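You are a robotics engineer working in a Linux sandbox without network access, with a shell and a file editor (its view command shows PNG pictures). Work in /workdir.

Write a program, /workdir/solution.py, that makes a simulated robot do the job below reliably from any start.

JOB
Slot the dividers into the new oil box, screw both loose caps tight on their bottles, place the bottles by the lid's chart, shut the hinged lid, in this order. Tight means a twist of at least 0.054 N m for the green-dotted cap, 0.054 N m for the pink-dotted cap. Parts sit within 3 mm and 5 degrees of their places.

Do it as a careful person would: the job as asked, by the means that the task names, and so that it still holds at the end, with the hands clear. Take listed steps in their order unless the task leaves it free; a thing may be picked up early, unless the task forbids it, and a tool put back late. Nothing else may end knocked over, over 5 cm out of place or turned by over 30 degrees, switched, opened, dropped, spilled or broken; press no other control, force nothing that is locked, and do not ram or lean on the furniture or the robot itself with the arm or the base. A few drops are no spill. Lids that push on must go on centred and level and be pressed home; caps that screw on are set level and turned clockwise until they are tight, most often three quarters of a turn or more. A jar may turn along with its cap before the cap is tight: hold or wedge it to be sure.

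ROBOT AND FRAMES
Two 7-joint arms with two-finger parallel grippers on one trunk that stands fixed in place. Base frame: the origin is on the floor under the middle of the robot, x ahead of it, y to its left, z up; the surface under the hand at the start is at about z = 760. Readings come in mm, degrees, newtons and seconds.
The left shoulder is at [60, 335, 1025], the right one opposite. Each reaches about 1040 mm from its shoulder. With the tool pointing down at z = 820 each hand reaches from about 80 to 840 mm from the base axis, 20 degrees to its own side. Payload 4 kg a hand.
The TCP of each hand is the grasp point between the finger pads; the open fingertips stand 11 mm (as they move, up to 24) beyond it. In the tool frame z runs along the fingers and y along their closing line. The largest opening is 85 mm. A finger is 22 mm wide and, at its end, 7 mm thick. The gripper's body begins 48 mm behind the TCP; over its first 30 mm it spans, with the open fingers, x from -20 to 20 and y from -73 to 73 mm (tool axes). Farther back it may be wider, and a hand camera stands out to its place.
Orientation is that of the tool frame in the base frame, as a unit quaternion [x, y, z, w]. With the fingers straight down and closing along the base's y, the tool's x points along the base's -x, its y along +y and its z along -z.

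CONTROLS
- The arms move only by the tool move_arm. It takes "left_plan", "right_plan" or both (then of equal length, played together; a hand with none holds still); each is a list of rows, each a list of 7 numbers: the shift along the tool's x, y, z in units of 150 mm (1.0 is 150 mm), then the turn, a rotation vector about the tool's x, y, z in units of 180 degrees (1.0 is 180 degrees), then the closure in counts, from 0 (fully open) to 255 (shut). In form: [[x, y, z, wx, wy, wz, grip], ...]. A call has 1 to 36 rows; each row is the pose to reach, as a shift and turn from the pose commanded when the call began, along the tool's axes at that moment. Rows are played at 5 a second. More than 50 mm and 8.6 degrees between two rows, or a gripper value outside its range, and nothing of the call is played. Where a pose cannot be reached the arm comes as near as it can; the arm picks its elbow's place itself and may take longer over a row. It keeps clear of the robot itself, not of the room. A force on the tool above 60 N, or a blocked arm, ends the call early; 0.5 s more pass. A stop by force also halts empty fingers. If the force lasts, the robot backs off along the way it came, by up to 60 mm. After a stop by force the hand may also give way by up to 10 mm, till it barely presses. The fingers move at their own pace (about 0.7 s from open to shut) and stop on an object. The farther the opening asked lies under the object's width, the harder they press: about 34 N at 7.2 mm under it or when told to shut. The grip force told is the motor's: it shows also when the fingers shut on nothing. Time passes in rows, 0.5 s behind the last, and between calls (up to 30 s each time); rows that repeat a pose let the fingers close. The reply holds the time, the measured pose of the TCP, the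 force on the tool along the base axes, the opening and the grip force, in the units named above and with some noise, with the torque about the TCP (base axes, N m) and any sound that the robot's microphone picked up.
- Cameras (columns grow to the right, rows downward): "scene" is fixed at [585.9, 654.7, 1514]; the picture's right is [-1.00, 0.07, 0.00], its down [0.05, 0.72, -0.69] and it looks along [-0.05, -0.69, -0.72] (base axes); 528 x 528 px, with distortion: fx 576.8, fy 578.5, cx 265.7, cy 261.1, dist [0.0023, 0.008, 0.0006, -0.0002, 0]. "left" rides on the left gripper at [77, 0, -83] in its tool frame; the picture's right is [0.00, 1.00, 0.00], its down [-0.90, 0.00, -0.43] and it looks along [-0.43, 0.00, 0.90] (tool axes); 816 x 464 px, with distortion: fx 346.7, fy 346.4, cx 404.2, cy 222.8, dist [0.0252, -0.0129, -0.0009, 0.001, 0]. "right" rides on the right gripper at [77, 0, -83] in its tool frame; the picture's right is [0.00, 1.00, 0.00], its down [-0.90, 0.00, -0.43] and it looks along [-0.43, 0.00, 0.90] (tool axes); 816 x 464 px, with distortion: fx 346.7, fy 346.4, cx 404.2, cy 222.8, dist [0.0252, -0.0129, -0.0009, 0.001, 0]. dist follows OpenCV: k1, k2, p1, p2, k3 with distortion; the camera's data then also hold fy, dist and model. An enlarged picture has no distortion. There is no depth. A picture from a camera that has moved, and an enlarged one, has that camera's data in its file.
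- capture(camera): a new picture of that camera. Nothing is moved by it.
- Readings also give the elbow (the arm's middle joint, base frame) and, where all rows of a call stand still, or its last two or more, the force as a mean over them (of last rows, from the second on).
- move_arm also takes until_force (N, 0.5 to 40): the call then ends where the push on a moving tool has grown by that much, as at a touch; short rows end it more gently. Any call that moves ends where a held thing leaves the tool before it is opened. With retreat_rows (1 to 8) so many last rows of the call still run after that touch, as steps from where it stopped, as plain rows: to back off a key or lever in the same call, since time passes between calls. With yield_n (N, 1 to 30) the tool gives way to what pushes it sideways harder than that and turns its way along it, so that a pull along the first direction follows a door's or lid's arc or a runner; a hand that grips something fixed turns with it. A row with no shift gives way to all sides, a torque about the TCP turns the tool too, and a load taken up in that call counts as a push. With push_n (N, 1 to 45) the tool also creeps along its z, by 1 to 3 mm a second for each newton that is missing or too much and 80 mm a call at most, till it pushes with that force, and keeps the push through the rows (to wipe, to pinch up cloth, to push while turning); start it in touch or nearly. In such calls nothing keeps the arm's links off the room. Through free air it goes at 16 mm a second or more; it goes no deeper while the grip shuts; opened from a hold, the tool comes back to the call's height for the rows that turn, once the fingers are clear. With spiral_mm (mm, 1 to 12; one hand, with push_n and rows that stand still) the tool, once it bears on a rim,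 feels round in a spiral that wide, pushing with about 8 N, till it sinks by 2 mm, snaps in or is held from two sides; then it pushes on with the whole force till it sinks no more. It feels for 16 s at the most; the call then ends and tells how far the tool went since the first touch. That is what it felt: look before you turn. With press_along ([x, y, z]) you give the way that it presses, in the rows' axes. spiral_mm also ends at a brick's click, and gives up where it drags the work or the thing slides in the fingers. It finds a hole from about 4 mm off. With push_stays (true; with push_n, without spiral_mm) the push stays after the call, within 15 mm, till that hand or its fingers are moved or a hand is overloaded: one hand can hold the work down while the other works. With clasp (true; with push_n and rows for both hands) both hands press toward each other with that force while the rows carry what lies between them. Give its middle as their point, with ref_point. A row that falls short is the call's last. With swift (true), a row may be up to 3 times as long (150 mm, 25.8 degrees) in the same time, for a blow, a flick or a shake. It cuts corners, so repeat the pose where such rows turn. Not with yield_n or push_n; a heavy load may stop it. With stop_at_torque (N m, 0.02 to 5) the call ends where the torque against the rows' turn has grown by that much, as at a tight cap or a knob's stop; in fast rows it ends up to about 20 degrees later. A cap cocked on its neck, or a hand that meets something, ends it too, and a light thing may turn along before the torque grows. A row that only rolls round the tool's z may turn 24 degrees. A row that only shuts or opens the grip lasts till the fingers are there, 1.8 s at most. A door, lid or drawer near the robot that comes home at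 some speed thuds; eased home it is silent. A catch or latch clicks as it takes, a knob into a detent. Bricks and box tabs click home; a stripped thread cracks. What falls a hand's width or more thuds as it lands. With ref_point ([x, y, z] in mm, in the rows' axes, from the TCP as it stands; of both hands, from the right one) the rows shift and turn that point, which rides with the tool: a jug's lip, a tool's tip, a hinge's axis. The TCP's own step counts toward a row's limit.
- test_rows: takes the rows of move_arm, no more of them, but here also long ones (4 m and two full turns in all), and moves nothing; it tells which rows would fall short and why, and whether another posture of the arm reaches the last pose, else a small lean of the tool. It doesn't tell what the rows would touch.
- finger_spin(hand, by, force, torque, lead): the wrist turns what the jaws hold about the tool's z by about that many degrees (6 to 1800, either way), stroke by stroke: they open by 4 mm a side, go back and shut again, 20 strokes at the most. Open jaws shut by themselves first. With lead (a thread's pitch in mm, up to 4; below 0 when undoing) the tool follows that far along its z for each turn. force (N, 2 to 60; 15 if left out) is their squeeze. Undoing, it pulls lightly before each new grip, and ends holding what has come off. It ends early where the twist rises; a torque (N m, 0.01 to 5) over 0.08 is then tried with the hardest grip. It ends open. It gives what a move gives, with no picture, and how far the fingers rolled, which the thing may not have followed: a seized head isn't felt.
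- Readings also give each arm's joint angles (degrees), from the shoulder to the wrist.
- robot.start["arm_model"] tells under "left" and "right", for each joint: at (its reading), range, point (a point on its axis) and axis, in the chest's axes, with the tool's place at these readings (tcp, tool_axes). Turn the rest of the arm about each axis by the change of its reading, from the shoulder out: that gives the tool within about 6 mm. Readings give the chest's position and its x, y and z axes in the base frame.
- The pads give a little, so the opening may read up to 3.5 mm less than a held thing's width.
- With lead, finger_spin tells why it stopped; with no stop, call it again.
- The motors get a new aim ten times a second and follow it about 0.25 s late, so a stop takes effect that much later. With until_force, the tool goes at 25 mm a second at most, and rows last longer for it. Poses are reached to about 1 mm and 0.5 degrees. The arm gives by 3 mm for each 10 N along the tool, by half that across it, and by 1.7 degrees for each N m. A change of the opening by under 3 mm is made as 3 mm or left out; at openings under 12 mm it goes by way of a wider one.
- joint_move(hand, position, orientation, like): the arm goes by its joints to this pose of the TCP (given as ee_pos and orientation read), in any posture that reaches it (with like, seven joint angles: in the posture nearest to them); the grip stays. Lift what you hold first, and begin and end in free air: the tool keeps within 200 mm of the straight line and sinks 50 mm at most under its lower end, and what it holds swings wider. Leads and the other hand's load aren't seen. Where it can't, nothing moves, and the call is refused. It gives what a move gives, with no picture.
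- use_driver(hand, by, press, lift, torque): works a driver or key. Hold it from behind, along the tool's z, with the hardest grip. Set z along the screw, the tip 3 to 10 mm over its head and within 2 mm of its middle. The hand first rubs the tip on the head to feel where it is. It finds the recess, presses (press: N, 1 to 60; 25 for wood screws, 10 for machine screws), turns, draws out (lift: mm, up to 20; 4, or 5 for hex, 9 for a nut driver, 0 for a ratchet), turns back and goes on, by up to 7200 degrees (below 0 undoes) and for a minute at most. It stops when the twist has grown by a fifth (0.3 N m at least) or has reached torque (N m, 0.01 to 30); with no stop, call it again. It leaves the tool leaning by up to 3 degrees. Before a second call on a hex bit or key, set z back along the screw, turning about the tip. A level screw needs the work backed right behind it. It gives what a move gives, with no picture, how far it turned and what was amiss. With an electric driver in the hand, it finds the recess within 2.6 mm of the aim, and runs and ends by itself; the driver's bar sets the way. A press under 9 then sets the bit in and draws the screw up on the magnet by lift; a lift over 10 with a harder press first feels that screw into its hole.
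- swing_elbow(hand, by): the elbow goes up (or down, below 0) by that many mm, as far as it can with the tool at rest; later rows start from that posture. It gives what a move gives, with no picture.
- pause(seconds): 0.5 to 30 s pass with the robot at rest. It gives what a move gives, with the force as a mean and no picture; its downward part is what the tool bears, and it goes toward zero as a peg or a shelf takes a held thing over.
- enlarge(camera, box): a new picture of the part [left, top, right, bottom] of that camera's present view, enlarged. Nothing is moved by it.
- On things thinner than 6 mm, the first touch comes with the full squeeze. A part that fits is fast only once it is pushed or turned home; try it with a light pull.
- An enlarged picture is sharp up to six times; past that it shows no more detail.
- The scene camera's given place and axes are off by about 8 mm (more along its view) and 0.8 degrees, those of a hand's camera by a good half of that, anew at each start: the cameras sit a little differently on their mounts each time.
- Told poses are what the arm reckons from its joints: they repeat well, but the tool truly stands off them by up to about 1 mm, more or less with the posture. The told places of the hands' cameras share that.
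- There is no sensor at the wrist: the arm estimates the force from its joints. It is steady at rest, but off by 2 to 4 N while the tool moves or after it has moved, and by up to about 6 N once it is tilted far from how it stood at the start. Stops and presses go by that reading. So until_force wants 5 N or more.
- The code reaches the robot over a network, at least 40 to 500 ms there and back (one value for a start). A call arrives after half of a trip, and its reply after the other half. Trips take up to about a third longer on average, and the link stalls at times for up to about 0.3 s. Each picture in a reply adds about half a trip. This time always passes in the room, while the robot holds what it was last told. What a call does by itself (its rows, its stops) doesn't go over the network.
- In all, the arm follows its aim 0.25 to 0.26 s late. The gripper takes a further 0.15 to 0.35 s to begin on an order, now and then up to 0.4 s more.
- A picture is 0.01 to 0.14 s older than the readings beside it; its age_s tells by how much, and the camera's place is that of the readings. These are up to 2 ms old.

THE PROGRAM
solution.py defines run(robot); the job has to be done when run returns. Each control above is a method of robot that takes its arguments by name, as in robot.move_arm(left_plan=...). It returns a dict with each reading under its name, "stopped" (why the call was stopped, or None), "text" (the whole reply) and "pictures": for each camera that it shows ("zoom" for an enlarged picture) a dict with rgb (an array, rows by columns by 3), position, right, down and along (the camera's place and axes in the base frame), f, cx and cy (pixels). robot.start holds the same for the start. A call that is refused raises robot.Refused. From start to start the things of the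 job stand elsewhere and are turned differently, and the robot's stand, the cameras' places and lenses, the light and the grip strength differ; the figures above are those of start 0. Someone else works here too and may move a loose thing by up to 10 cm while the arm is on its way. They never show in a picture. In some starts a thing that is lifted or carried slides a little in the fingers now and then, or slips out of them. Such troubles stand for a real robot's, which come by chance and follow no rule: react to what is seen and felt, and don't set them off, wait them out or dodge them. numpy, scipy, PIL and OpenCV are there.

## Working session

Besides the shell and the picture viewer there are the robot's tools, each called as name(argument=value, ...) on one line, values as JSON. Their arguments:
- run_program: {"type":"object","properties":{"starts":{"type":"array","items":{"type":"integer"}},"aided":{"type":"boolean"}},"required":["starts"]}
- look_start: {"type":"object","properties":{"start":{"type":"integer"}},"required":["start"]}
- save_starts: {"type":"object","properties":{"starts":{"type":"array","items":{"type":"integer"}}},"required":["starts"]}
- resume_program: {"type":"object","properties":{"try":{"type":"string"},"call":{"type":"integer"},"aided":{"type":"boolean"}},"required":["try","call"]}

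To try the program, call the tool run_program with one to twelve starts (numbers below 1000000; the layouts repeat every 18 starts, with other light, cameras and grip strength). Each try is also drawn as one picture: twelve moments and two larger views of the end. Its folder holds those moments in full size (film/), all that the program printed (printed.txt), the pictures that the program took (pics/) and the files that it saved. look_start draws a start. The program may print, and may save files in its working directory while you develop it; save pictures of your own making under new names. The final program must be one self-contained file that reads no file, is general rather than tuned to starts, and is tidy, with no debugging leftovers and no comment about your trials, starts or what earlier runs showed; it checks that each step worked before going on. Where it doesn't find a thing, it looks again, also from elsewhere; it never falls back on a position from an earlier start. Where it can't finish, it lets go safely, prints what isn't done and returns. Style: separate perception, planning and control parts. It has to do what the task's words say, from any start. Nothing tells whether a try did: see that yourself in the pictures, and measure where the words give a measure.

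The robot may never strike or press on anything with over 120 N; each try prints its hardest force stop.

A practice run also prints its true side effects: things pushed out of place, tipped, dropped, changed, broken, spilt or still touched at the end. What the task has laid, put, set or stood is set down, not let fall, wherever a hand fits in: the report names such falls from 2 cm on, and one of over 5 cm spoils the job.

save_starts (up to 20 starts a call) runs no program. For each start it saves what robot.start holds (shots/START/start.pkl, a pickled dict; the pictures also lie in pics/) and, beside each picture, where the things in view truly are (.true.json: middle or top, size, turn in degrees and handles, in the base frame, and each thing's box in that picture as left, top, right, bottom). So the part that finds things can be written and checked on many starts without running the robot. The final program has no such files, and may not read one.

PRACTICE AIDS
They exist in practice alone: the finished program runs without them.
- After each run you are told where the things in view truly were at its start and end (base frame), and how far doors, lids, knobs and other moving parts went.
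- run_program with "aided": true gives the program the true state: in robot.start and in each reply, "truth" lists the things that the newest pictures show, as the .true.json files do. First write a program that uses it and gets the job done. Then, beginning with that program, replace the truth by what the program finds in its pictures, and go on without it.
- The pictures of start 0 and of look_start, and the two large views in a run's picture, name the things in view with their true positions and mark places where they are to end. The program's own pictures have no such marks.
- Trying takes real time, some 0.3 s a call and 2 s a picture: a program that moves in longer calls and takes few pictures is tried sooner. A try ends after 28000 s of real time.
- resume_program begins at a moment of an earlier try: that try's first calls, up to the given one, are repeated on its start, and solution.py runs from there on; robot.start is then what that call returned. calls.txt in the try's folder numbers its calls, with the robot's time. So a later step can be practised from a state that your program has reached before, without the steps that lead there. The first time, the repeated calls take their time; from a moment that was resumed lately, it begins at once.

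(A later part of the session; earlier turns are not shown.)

run_program(starts=[0])

```text
start 0: the program ran to its end; ended at 59 s after 55 calls; force stops 0; side effects: none; picture: runs/003_start0/film.png
truly, at the start (base frame, mm): long divider middle [660.0, -215.0, 785.0], turned -90.0 degrees; short divider middle [560.0, -215.0, 785.0], turned -90.0 degrees; long divider middle [610.0, -215.0, 785.0], turned -90.0 degrees; short divider middle [510.0, -215.0, 785.0], turned -90.0 degrees; patchouli oil bottle middle [600.0, 163.0, 799.0], turned -115.0 degrees; lime oil bottle middle [540.0, 105.0, 797.0], turned -78.0 degrees; clove oil bottle middle [660.0, 105.0, 799.0], turned -91.0 degrees; jasmine oil bottle middle [660.0, 221.0, 799.0], turned -104.0 degrees; chamomile oil bottle middle [608.0, 297.0, 773.0], turned -6.0 degrees; rose oil bottle middle [540.0, 159.0, 797.0], turned -80.0 degrees; pepper oil bottle middle [600.0, 101.0, 799.0], turned -93.0 degrees; mandarin oil bottle middle [544.0, 299.0, 772.0], turned 173.0 degrees; juniper oil bottle middle [660.0, 159.0, 799.0], turned -69.0 degrees; green-dotted cap middle [432.0, 130.0, 770.0], turned -97.0 degrees; pink-dotted cap middle [495.0, 183.0, 778.0], turned -113.0 degrees; hinged lid middle [703.0, -20.0, 868.0], turned to 108.0 degrees (shut 0.0, open 108.0)
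truly, at the end (base frame, mm): long divider middle [660.0, -215.0, 785.0], turned -90.0 degrees; short divider middle [560.0, -215.0, 785.0], turned -90.0 degrees; long divider middle [610.0, -215.0, 785.0], turned -90.0 degrees; short divider middle [510.0, -215.0, 785.0], turned -90.0 degrees; patchouli oil bottle middle [600.0, 163.0, 799.0], turned -115.0 degrees; lime oil bottle middle [540.0, 105.0, 797.0], turned -78.0 degrees; clove oil bottle middle [660.0, 105.0, 799.0], turned -91.0 degrees; jasmine oil bottle middle [660.0, 221.0, 799.0], turned -104.0 degrees; chamomile oil bottle middle [608.0, 297.0, 773.0], turned -6.0 degrees; rose oil bottle middle [540.0, 159.0, 797.0], turned -80.0 degrees; pepper oil bottle middle [600.0, 101.0, 799.0], turned -93.0 degrees; mandarin oil bottle middle [544.0, 299.0, 772.0], turned 173.0 degrees; juniper oil bottle middle [660.0, 159.0, 799.0], turned -69.0 degrees; green-dotted cap middle [432.0, 130.0, 770.0], turned -97.0 degrees; pink-dotted cap middle [495.0, 183.0, 778.0], turned -113.0 degrees; hinged lid middle [703.0, -20.0, 868.0], turned to 108.0 degrees (shut 0.0, open 108.0)
truly, parts that move: hinged lid turns from 0 (shut) to 108 (open) degrees: 108 at the start, 108 to 108 on the way, 108 at the end
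449.7, 60.2, 960.4] [0.079, 0.928, 0.363, -0.029] F [2.4, -1.7, -0.2] T [0.03, 0.16, 0.38] w 85.1 0.0 t 4.9 None []
right go [450.  60. 960.] -> [449.2, 60.2, 959.7] [0.711, 0.6, 0.236, -0.28] F [2.1, -2.3, -0.1] T [-0.05, 0.3, 0.18] w 85.1 0.0 t 8.8 None []
right go [450.  60. 960.] -> [449.2, 60.2, 959.7] [0.711, 0.601, 0.236, -0.28] F [2.1, -2.3, -0.2] T [-0.05, 0.32, 0.18] w 45.3 0.1 t 11.4 None []
right go [450.  60. 960.] -> [449.2, 60.2, 959.7] [0.711, 0.601, 0.236, -0.28] F [2.2, -2.2, -0.1] T [-0.07, 0.31, 0.19] w 32.4 0.0 t 14.3 None []
right go [450.  60. 960.] -> [449.2, 60.2, 959.7] [0.711, 0.601, 0.236, -0.28] F [2.1, -2.2, 0.0] T [-0.07, 0.3, 0.18] w 21.2 0.1 t 17.1 None []
right go [450.  60. 960.] -> [449.2, 60.2, 959.7] [0.711, 0.601, 0.236, -0.28] F [2.1, -2.2, 0.0] T [-0.08, 0.29, 0.18] w 0.0 25.6 t 20.2 None []
right go [480. -20. 980.] -> [479.6, -20.2, 980.2] [-0.001, 1.0, -0.001, -0.001] F [1.6, 0.9, 1.4] T [-0.04, 0.25, -0.25] w 84.9 0.0 t 24.6 None []
right go [548.2 -20.  951.8] -> [548.1, -20.4, 952.0] [-0.001, 1.0, -0.001, -0.001] F [1.8, -0.3, 0.8] T [0.11, 0.27, 0.03] w 84.9 0.0 t 26.2 None []
right go [605.1 -20.  924.7] -> [598.9, -19.7, 927.7] [0.0, 0.988, -0.001, -0.156] F [0.8, 1.4, 1.6] T [-0.31, 0.12, 0.16] w 84.9 0.1 t 28.6 None []
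right go [528.4 -20.  950.7] -> [521.0, -19.9, 951.2] [0.0, 0.982, 0.0, 0.191] F [1.1, 0.0, 0.5] T [0.03, 0.14, -0.06] w 84.9 0.0 t 33.1 None []
right go [559.8 -47.9 969.8] -> [551.8, -48.4, 971.1] [-0.343, 0.939, -0.005, 0.017] F [1.7, -0.5, -0.3] T [-0.12, 0.15, 0.02] w 84.9 0.1 t 36.5 None []
right go [562.3  10.7 969.8] -> [554.2, 10.7, 970.6] [0.38, 0.925, 0.004, 0.016] F [1.7, -0.3, -0.3] T [-0.04, 0.16, -0.16] w 84.9 0.2 t 40.5 None []
right go [593.   23.4 969.8] -> [585.1, 23.8, 971.6] [0.706, 0.708, 0.012, 0.012] F [1.4, -0.5, 0.2] T [-0.14, 0.33, 0.05] w 84.9 0.0 t 43.6 None []
right go [593.   78.9 944.8] -> [585.2, 63.7, 954.1] [0.703, 0.699, -0.076, 0.104] F [1.3, 0.2, 0.2] T [-0.06, 0.16, -0.01] w 84.9 0.2 t 46.3 None []
right go [ 609.9   -3.1 1013.4] -> [599.7, -24.4, 1015.1] [0.916, 0.379, 0.114, -0.069] F [0.5, 0.1, -0.2] T [-0.12, 0.01, 0.01] w 84.9 0.0 t 50.1 None []
right go [ 585.  -182.4  905.7] -> [579.7, -192.7, 889.9] [0.705, 0.707, 0.045, -0.02] F [1.9, 0.4, 0.0] T [0.04, 0.34, 0.12] w 84.9 0.1 t 53.1 None []
right go [ 510.6 -215.   874.7] -> [506.7, -222.2, 854.0] [0.008, 0.971, 0.046, 0.233] F [2.5, 0.7, -1.6] T [-0.19, 0.22, -0.02] w 84.9 0.0 t 57.5 None []
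```

```bash
cd /workdir; ls runs/*/ ; cut -c1-220 runs/003*/printed.txt
```

```text
runs/002_start0/:
calls.txt
film
film.png
pics
printed.txt
solution.py

runs/003_start0/:
calls.txt
film
film.png
log.pkl
pics
printed.txt
solution.py
left go [ 280.  460. 1100.] -> [279.6, 460.3, 1100.4] [-0.26, 0.966, -0.003, -0.001] F [0.6, -1.4, -0.8] T [0.17, 0.17, 0.07] w 85.1 0.0 t 2.4 None []
[[-0.98630731  0.16491785  0.        ]
 [ 0.12067062  0.72168243  0.68162531]
 [ 0.11241218  0.67229203 -0.7317014 ]]
right go [450.  60. 960.] -> [449.7, 60.2, 960.4] [0.079, 0.928, 0.363, -0.029] F [2.4, -1.7, -0.2] T [0.03, 0.16, 0.38] w 85.1 0.0 t 4.9 None []
right go [450.  60. 960.] -> [449.2, 60.2, 959.7] [0.711, 0.6, 0.236, -0.28] F [2.1, -2.3, -0.1] T [-0.05, 0.3, 0.18] w 85.1 0.0 t 8.8 None []
right go [450.  60. 960.] -> [449.2, 60.2, 959.7] [0.711, 0.601, 0.236, -0.28] F [2.1, -2.3, -0.2] T [-0.05, 0.32, 0.18] w 45.3 0.1 t 11.4 None []
right go [450.  60. 960.] -> [449.2, 60.2, 959.7] [0.711, 0.601, 0.236, -0.28] F [2.2, -2.2, -0.1] T [-0.07, 0.31, 0.19] w 32.4 0.0 t 14.3 None []
right go [450.  60. 960.] -> [449.2, 60.2, 959.7] [0.711, 0.601, 0.236, -0.28] F [2.1, -2.2, 0.0] T [-0.07, 0.3, 0.18] w 21.2 0.1 t 17.1 None []
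right go [450.  60. 960.] -> [449.2, 60.2, 959.7] [0.711, 0.601, 0.236, -0.28] F [2.1, -2.2, 0.0] T [-0.08, 0.29, 0.18] w 0.0 25.6 t 20.2 None []
right go [480. -20. 980.] -> [479.6, -20.2, 980.2] [-0.001, 1.0, -0.001, -0.001] F [1.6, 0.9, 1.4] T [-0.04, 0.25, -0.25] w 84.9 0.0 t 24.6 None []
right go [548.2 -20.  951.8] -> [548.1, -20.4, 952.0] [-0.001, 1.0, -0.001, -0.001] F [1.8, -0.3, 0.8] T [0.11, 0.27, 0.03] w 84.9 0.0 t 26.2 None []
right go [605.1 -20.  924.7] -> [598.9, -19.7, 927.7] [0.0, 0.988, -0.001, -0.156] F [0.8, 1.4, 1.6] T [-0.31, 0.12, 0.16] w 84.9 0.1 t 28.6 None []
right go [528.4 -20.  950.7] -> [521.0, -19.9, 951.2] [0.0, 0.982, 0.0, 0.191] F [1.1, 0.0, 0.5] T [0.03, 0.14, -0.06] w 84.9 0.0 t 33.1 None []
right go [559.8 -47.9 969.8] -> [551.8, -48.4, 971.1] [-0.343, 0.939, -0.005, 0.017] F [1.7, -0.5, -0.3] T [-0.12, 0.15, 0.02] w 84.9 0.1 t 36.5 None []
right go [562.3  10.7 969.8] -> [554.2, 10.7, 970.6] [0.38, 0.925, 0.004, 0.016] F [1.7, -0.3, -0.3] T [-0.04, 0.16, -0.16] w 84.9 0.2 t 40.5 None []
right go [593.   23.4 969.8] -> [585.1, 23.8, 971.6] [0.706, 0.708, 0.012, 0.012] F [1.4, -0.5, 0.2] T [-0.14, 0.33, 0.05] w 84.9 0.0 t 43.6 None []
right go [593.   78.9 944.8] -> [585.2, 63.7, 954.1] [0.703, 0.699, -0.076, 0.104] F [1.3, 0.2, 0.2] T [-0.06, 0.16, -0.01] w 84.9 0.2 t 46.3 None []
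right go [ 609.9   -3.1 1013.4] -> [599.7, -24.4, 1015.1] [0.916, 0.379, 0.114, -0.069] F [0.5, 0.1, -0.2] T [-0.12, 0.01, 0.01] w 84.9 0.0 t 50.1 None []
right go [ 585.  -182.4  905.7] -> [579.7, -192.7, 889.9] [0.705, 0.707, 0.045, -0.02] F [1.9, 0.4, 0.0] T [0.04, 0.34, 0.12] w 84.9 0.1 t 53.1 None []
right go [ 510.6 -215.   874.7] -> [506.7, -222.2, 854.0] [0.008, 0.971, 0.046, 0.233] F [2.5, 0.7, -1.6] T [-0.19, 0.22, -0.02] w 84.9 0.0 t 57.5 None []
```

```bash
cd /workdir; python3 -c "
import pickle,cv2,numpy as np
log=pickle.load(open('runs/003_start0/log.pkl','rb'))
D={}
for t,r in log:
    p=list(r['pictures'].values())[0]; D[t]=p['rgb'][...,::-1]; print(t,p['rgb'].shape,p['f'],r['text'][:100].replace('\n',' '))
    cv2.imwrite(f'tmp/{t}.png',D[t])
cv2.imwrite('tmp/a.png',np.vstack([np.hstack([D['g_side'],D['g_open'],D['g_120']]),np.hstack([D['g_160'],D['g_190'],D['g_255']])]))
cv2.imwrite('tmp/b.png',np.vstack([np.hstack([D['f_120'],D['f_160']]),np.hstack([D['f_190'],D['f_255']])]))
"
```

```text
g_side (528, 528, 3) 1384.6 2.40 times; it has an f, cx and cy of its own
g_open (528, 528, 3) 1692.0 2.93 times; it has an f, cx and cy of its own
g_120 (528, 528, 3) 2536.3 4.40 times; it has an f, cx and cy of its own
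f_120 (464, 816, 3) 346.7 taken
g_160 (528, 528, 3) 2536.3 4.40 times; it has an f, cx and cy of its own
f_160 (464, 816, 3) 346.7 taken
g_190 (528, 528, 3) 2536.3 4.40 times; it has an f, cx and cy of its own
f_190 (464, 816, 3) 346.7 taken
g_255 (528, 528, 3) 2536.3 4.40 times; it has an f, cx and cy of its own
f_255 (464, 816, 3) 346.7 taken
v0 (464, 816, 3) 346.7 taken
v0_z0 (459, 816, 3) 825.3 2.38 times; it has an f, cx and cy of its own
v1 (464, 816, 3) 346.7 taken
v1_z0 (459, 816, 3) 781.0 2.25 times; it has an f, cx and cy of its own
v1_z1 (459, 816, 3) 1753.9 5.06 times; it has an f, cx and cy of its own
v1_z2 (459, 816, 3) 1989.9 5.74 times; it has an f, cx and cy of its own
v1_z3 (459, 816, 3) 1770.7 5.11 times; it has an f, cx and cy of its own
v2 (464, 816, 3) 346.7 taken
v2_z0 (459, 816, 3) 1544.7 4.46 times; it has an f, cx and cy of its own
v2_z1 (459, 816, 3) 935.0 2.70 times; it has an f, cx and cy of its own
v3 (464, 816, 3) 346.7 taken
v3_z0 (459, 816, 3) 825.3 2.38 times; it has an f, cx and cy of its own
v4 (464, 816, 3) 346.7 taken
v4_z0 (459, 816, 3) 821.3 2.37 times; it has an f, cx and cy of its own
v5 (464, 816, 3) 346.7 taken
v5_z0 (459, 816, 3) 821.3 2.37 times; it has an f, cx and cy of its own
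v5_z1 (459, 816, 3) 1749.0 5.04 times; it has an f, cx and cy of its own
v6 (464, 816, 3) 346.7 taken
v6_z0 (459, 816, 3) 1749.0 5.04 times; it has an f, cx and cy of its own
v6_z1 (459, 816, 3) 876.2 2.53 times; it has an f, cx and cy of its own
v7 (464, 816, 3) 346.7 taken
v7_z0 (459, 816, 3) 931.3 2.69 times; it has an f, cx and cy of its own
v8 (464, 816, 3) 346.7 taken
v8_z0 (459, 816, 3) 738.1 2.13 times; it has an f, cx and cy of its own
v9 (464, 816, 3) 346.7 taken
v9_z0 (459, 816, 3) 1002.9 2.89 times; it has an f, cx and cy of its own
v9_z1 (459, 816, 3) 1265.8 3.65 times; it has an f, cx and cy of its own
```

View /workdir/tmp/a.png

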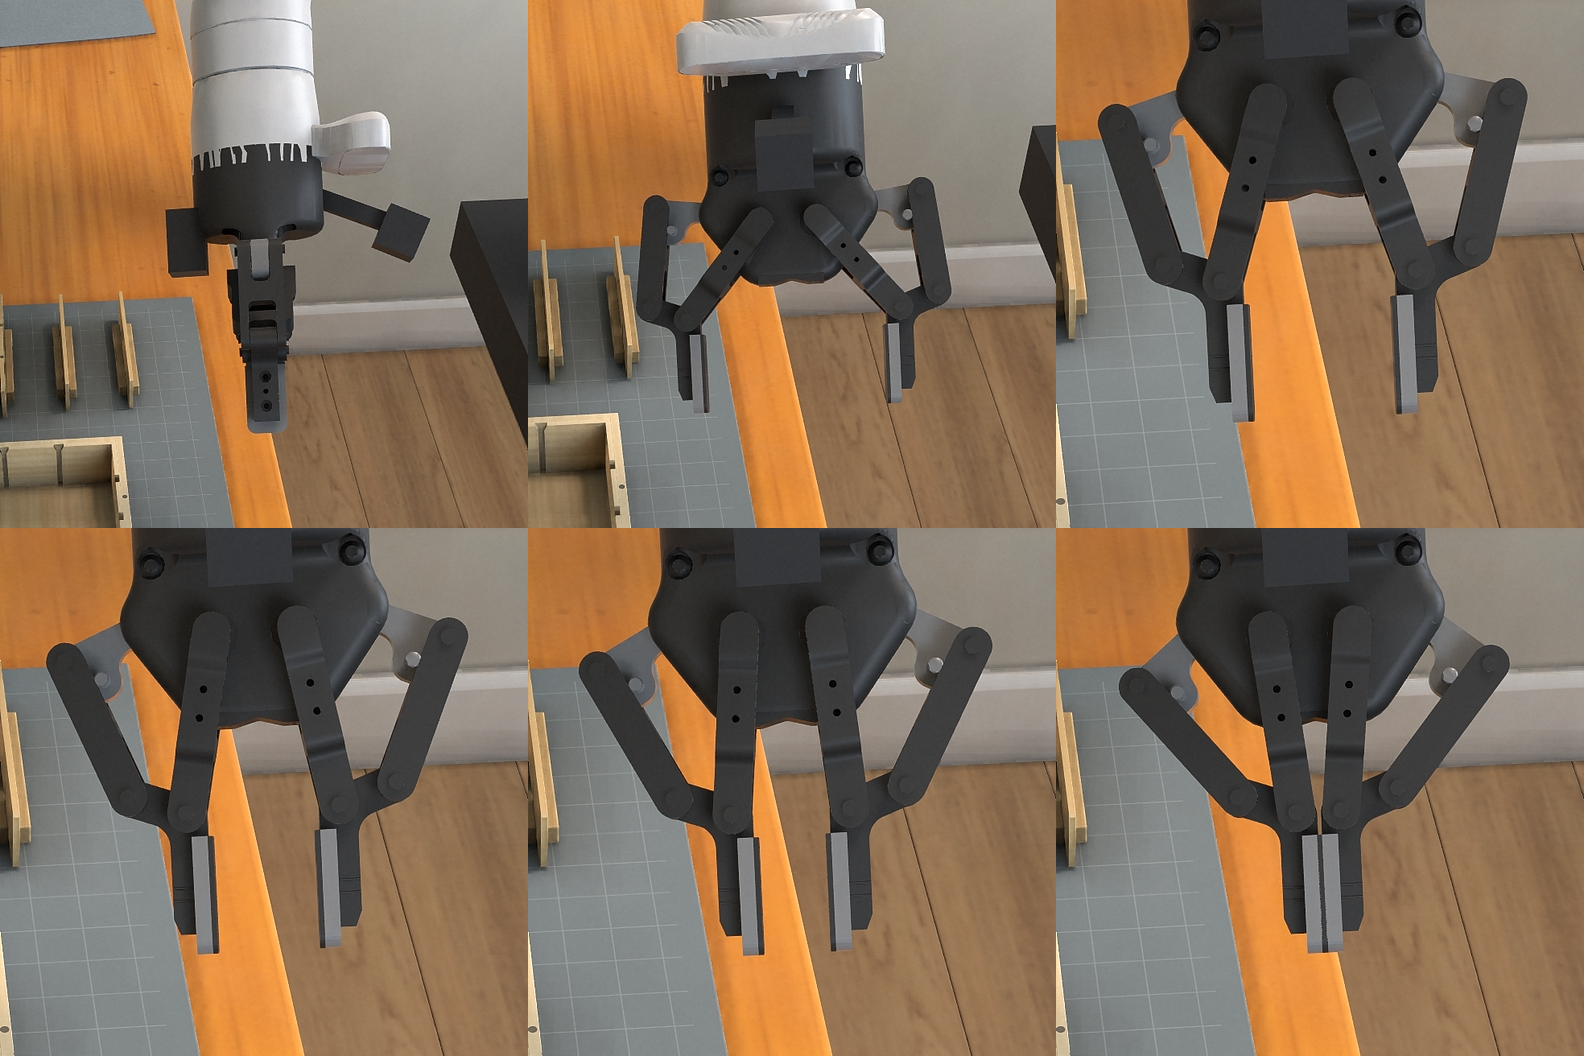

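View /workdir/tmp/b.png

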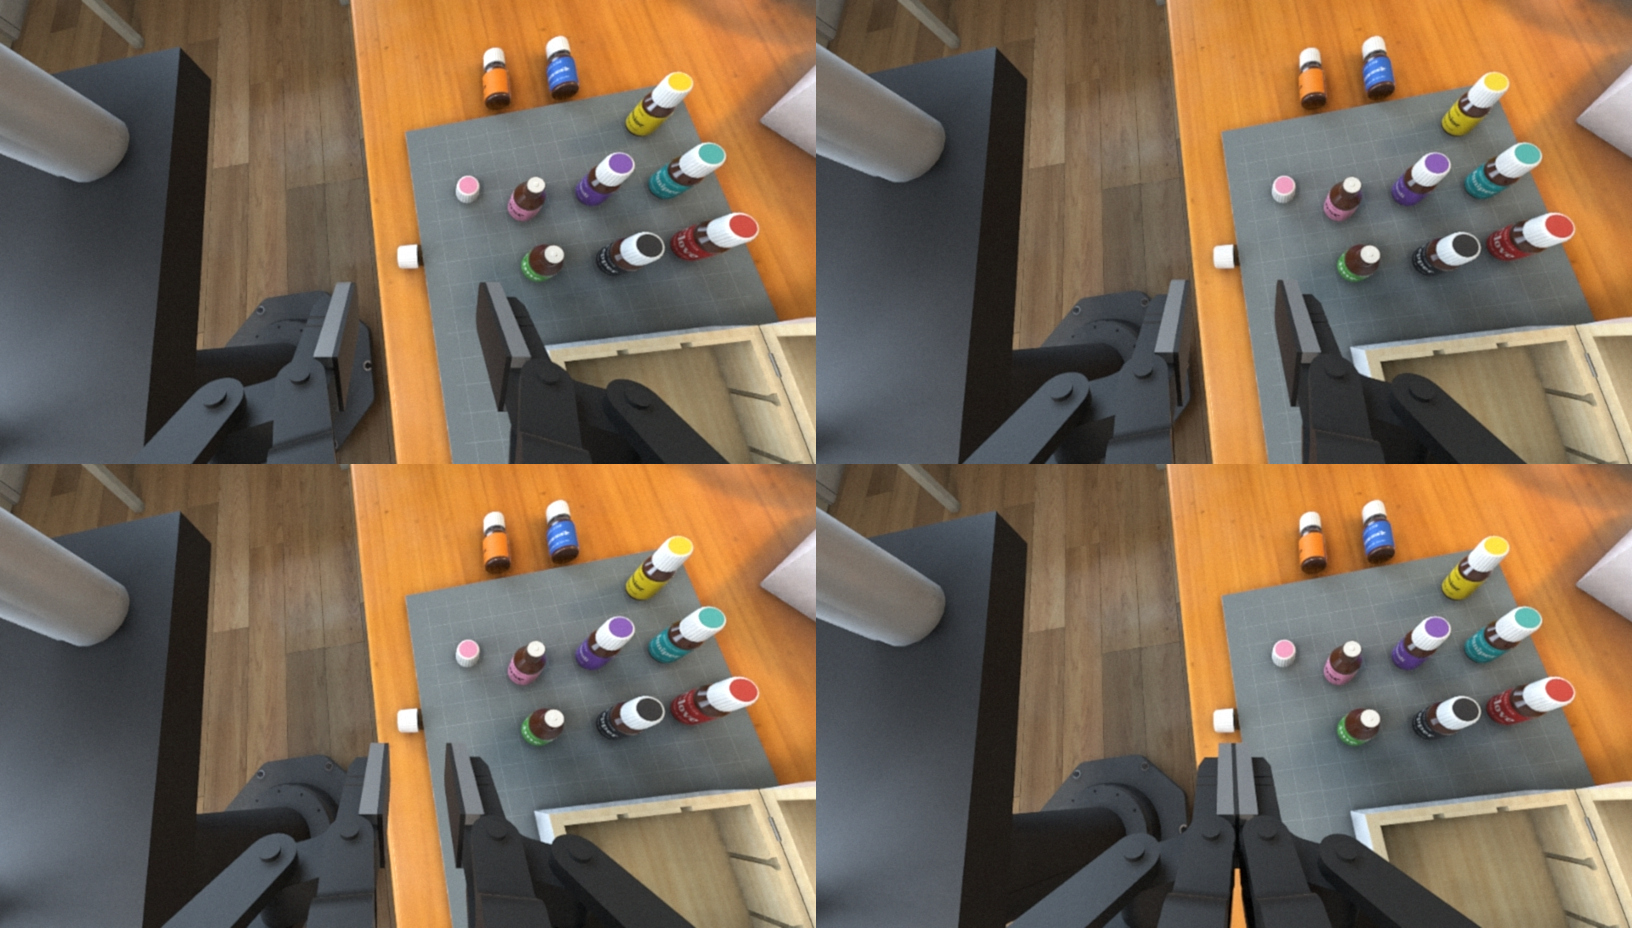

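```bash
cd /workdir; cat > dev/mont.py <<'EOF'
import sys,cv2,numpy as np
def montage(ims,cols,out,scale=1):
    if scale!=1: ims=[cv2.resize(i,None,fx=scale,fy=scale,interpolation=cv2.INTER_AREA if scale<1 else cv2.INTER_CUBIC) for i in ims]
    h=max(i.shape[0] for i in ims); w=max(i.shape[1] for i in ims)
    rows=(len(ims)+cols-1)//cols
    M=np.zeros((rows*h,cols*w,3),np.uint8)
    for k,i in enumerate(ims): M[k//cols*h:k//cols*h+i.shape[0],k%cols*w:k%cols*w+i.shape[1]]=i
    cv2.imwrite(out,M)
if __name__=='__main__':
    montage([cv2.imread(f) for f in sys.argv[4:]],int(sys.argv[2]),sys.argv[1],float(sys.argv[3]))
EOF
cd tmp; python3 ../dev/mont.py a.png 2 1 v1_z0.png v1_z1.png v1_z2.png v1_z3.png v2_z0.png v5_z1.png; python3 ../dev/mont.py b.png 2 1 v3_z0.png v6_z1.png v7_z0.png v8_z0.png v9_z0.png v9_z1.png
```

```text
(no output)
```

View /workdir/tmp/a.png

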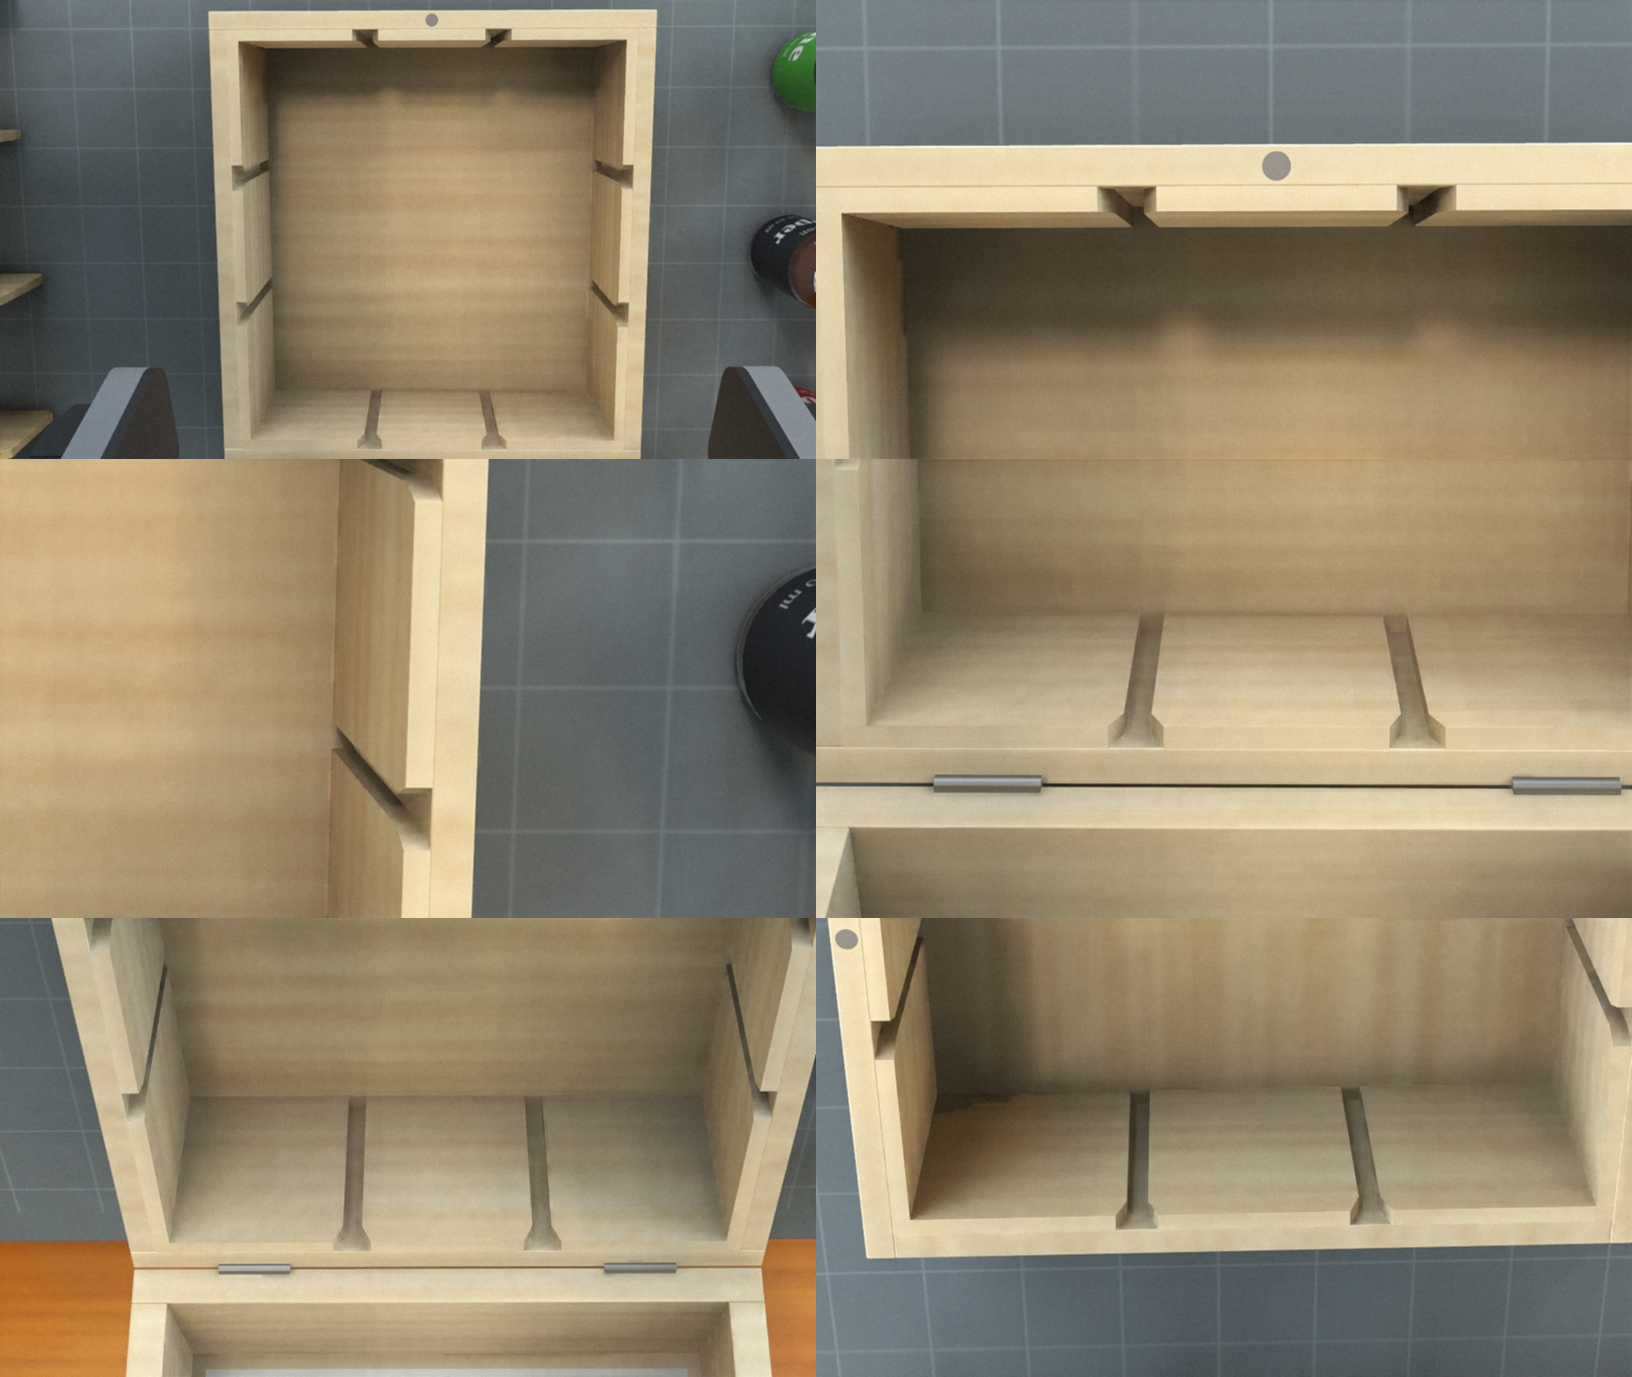

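View /workdir/tmp/b.png

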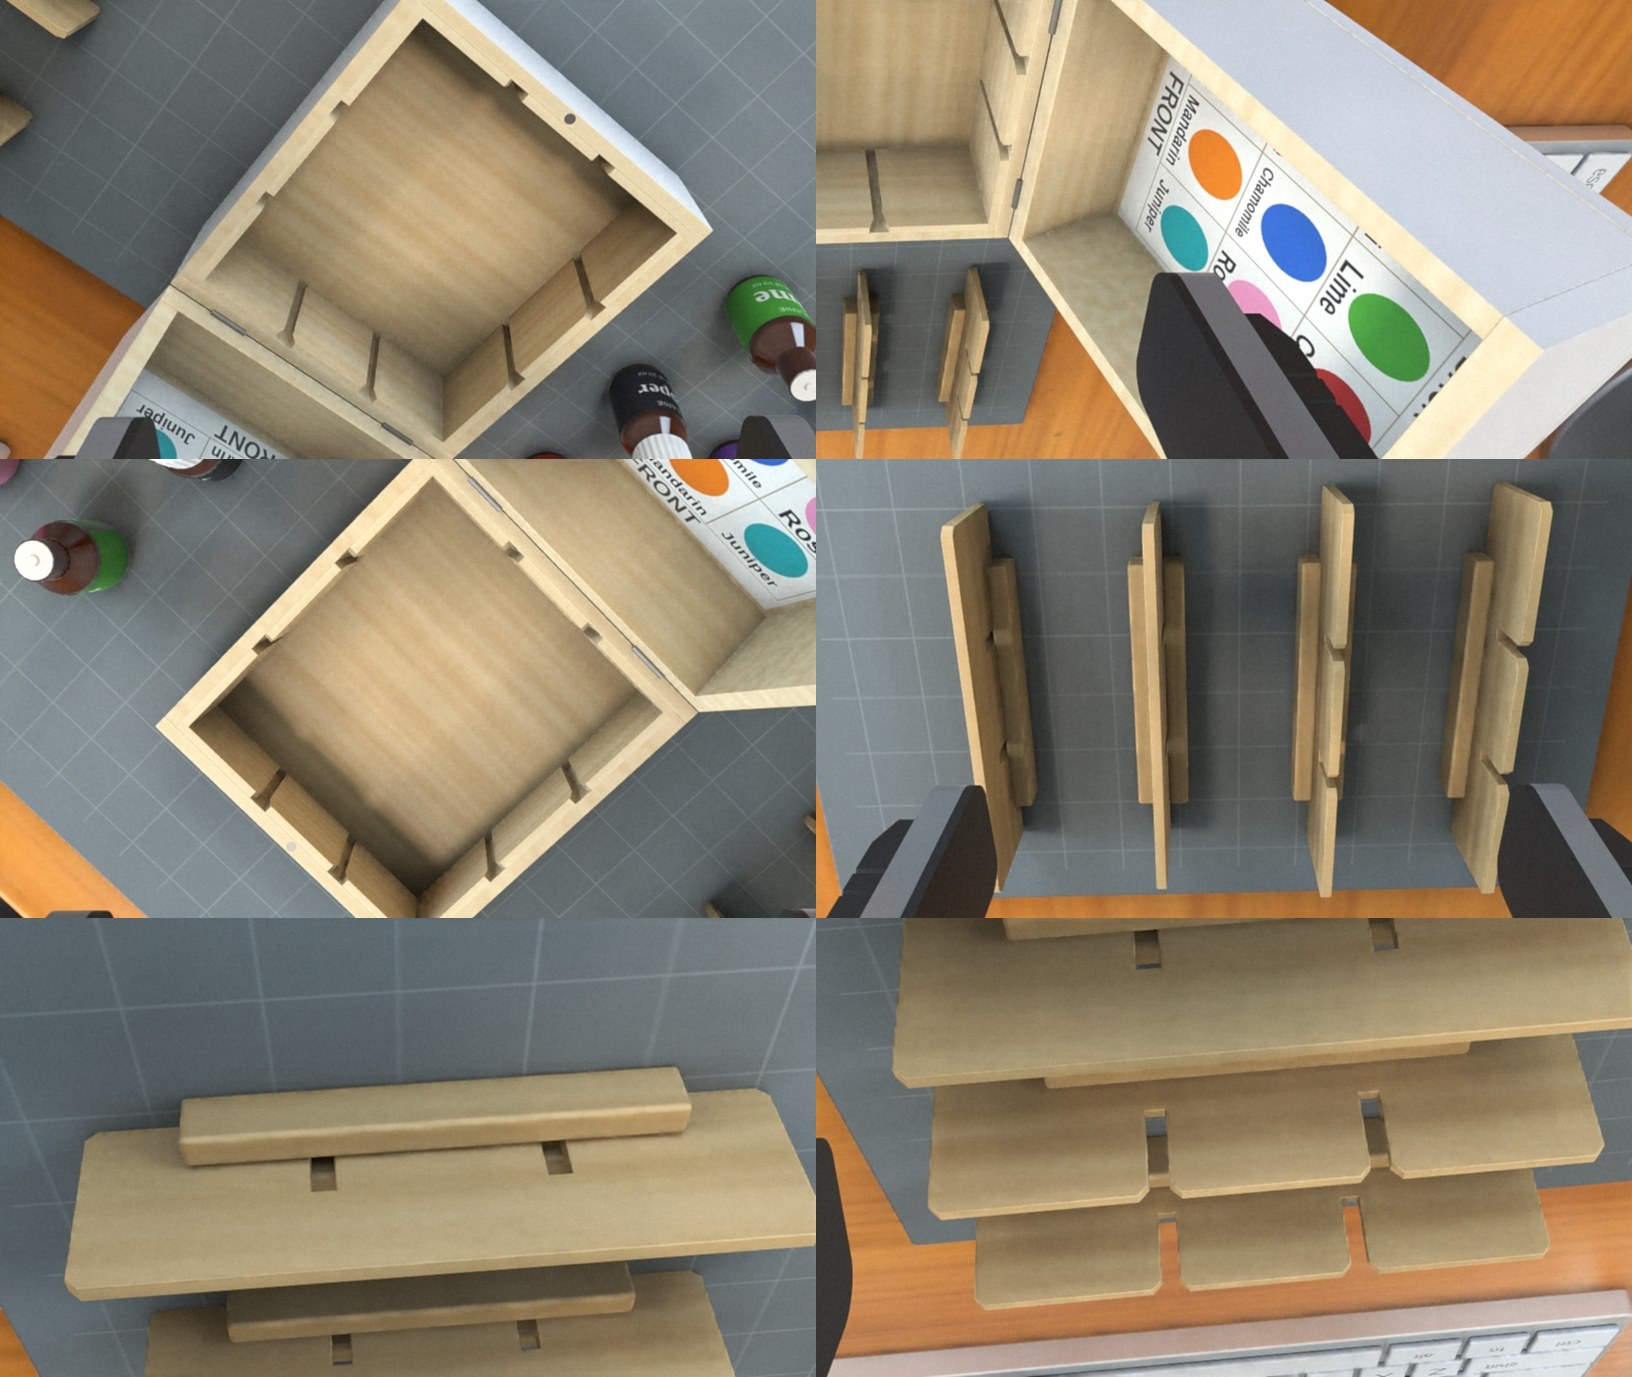

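```bash
cd /workdir; cat > dev/meas.py <<'EOF'
import pickle,cv2,numpy as np
from scipy.spatial.transform import Rotation as Rot
from scipy.optimize import least_squares
from scipy.ndimage import map_coordinates
log=dict(pickle.load(open('runs/003_start0/log.pkl','rb')))
class V:
    def __init__(s,r):
        p=list(r['pictures'].values())[0]; s.p=p; s.rgb=p['rgb']
        s.R=np.c_[p['right'],p['down'],p['along']]; u,_,vt=np.linalg.svd(s.R); s.R=u@vt
        s.t=np.array(p['position']); s.f=p['f']; s.fy=p.get('fy',p['f']); s.d=np.array(p.get('dist',np.zeros(5)))
        s.Rt=Rot.from_quat(r['right_orientation']).as_matrix(); s.tt=np.array(r['right_ee_pos'])
        s.img=cv2.GaussianBlur(s.rgb.astype(np.float32),(0,0),0.7)
    def pose(s,m): return s.R@Rot.from_rotvec(m[3:6],degrees=True).as_matrix(), s.t+s.R@m[:3]
    def proj(s,P,m):
        R,t=s.pose(m); q=(P-t)@R; x=q[:,0]/q[:,2]; y=q[:,1]/q[:,2]; r2=x*x+y*y; k1,k2,p1,p2,k3=s.d
        k=1+k1*r2+k2*r2*r2
        return np.c_[s.p['cx']+s.f*(x*k+2*p1*x*y+p2*(r2+2*x*x)), s.p['cy']+s.fy*(y*k+p1*(r2+2*y*y)+2*p2*x*y)]
    def hit(s,uv,z,m):
        R,t=s.pose(m); d=R@np.array([(uv[0]-s.p['cx'])/s.f,(uv[1]-s.p['cy'])/s.fy,1]); return t+d*(z-t[2])/d[2]
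    def ortho(s,m,z,x0,x1,y0,y1,k):
        X,Y=np.meshgrid(np.arange(x1,x0,-1/k),np.arange(y1,y0,-1/k),indexing='ij')
        uv=s.proj(np.c_[X.ravel(),Y.ravel(),np.full(X.size,z)],m).astype(np.float32).reshape(*X.shape,2)
        return cv2.remap(s.rgb,uv,None,cv2.INTER_LINEAR)
views={k:V(r) for k,r in log.items() if k[0]=='v'}
if __name__=='__main__':
    for k,v in views.items():
        if 'z' not in k: print(k,(v.Rt.T@(v.t-v.tt)).round(2),(v.Rt.T@v.R[:,2]).round(4),(v.Rt.T@v.R[:,0]).round(4))
    # hand-picked rim corners: FL(+y front) FR BL BR
    obs=[('v1_z0',(657,10),(-1,1)),('v1_z0',(209,12),(-1,-1)),('v3_z0',(712,229),(-1,1)),('v3_z0',(172,286),(1,-1)),
         ('v7_z0',(157,725-459),(-1,-1)),('v7_z0',(698,711-459),(1,-1)),('v5_z1',(868-816,1258-918),(-1,-1)),('v2_z0',(134,1267-918),(1,-1)),('v2_z0',(761,1266-918),(1,1)),('v6_z1',(1007-816,238),(1,-1))]
    def res(p):
        m=p[:6]; out=[]
        for k,uv,(a,b) in obs: out+=list(views[k].proj(np.array([[p[6]+a*p[9],p[7]+b*p[10],p[8]]]),m)[0]-uv)
        return np.r_[out,m[:3]/4,m[3:]/.5]
    r=least_squares(res,[0,0,0,0,0,0,590,-20,813,66,62]); print(r.x.round(2),r.fun.round(1))
    m=r.x[:6]
    cv2.imwrite('tmp/a.png',views['v0'].ortho(m,769,420,720,-330,290,2.5)[...,::-1])
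EOF
python3 dev/meas.py
```

```text
Traceback (most recent call last):
  File "/workdir/dev/meas.py", line 24, in <module>
    views={k:V(r) for k,r in log.items() if k[0]=='v'}
             ~^^^
  File "/workdir/dev/meas.py", line 11, in __init__
    s.Rt=Rot.from_quat(r['right_orientation']).as_matrix(); s.tt=np.array(r['right_ee_pos'])
                       ~^^^^^^^^^^^^^^^^^^^^^
KeyError: 'right_orientation'
```

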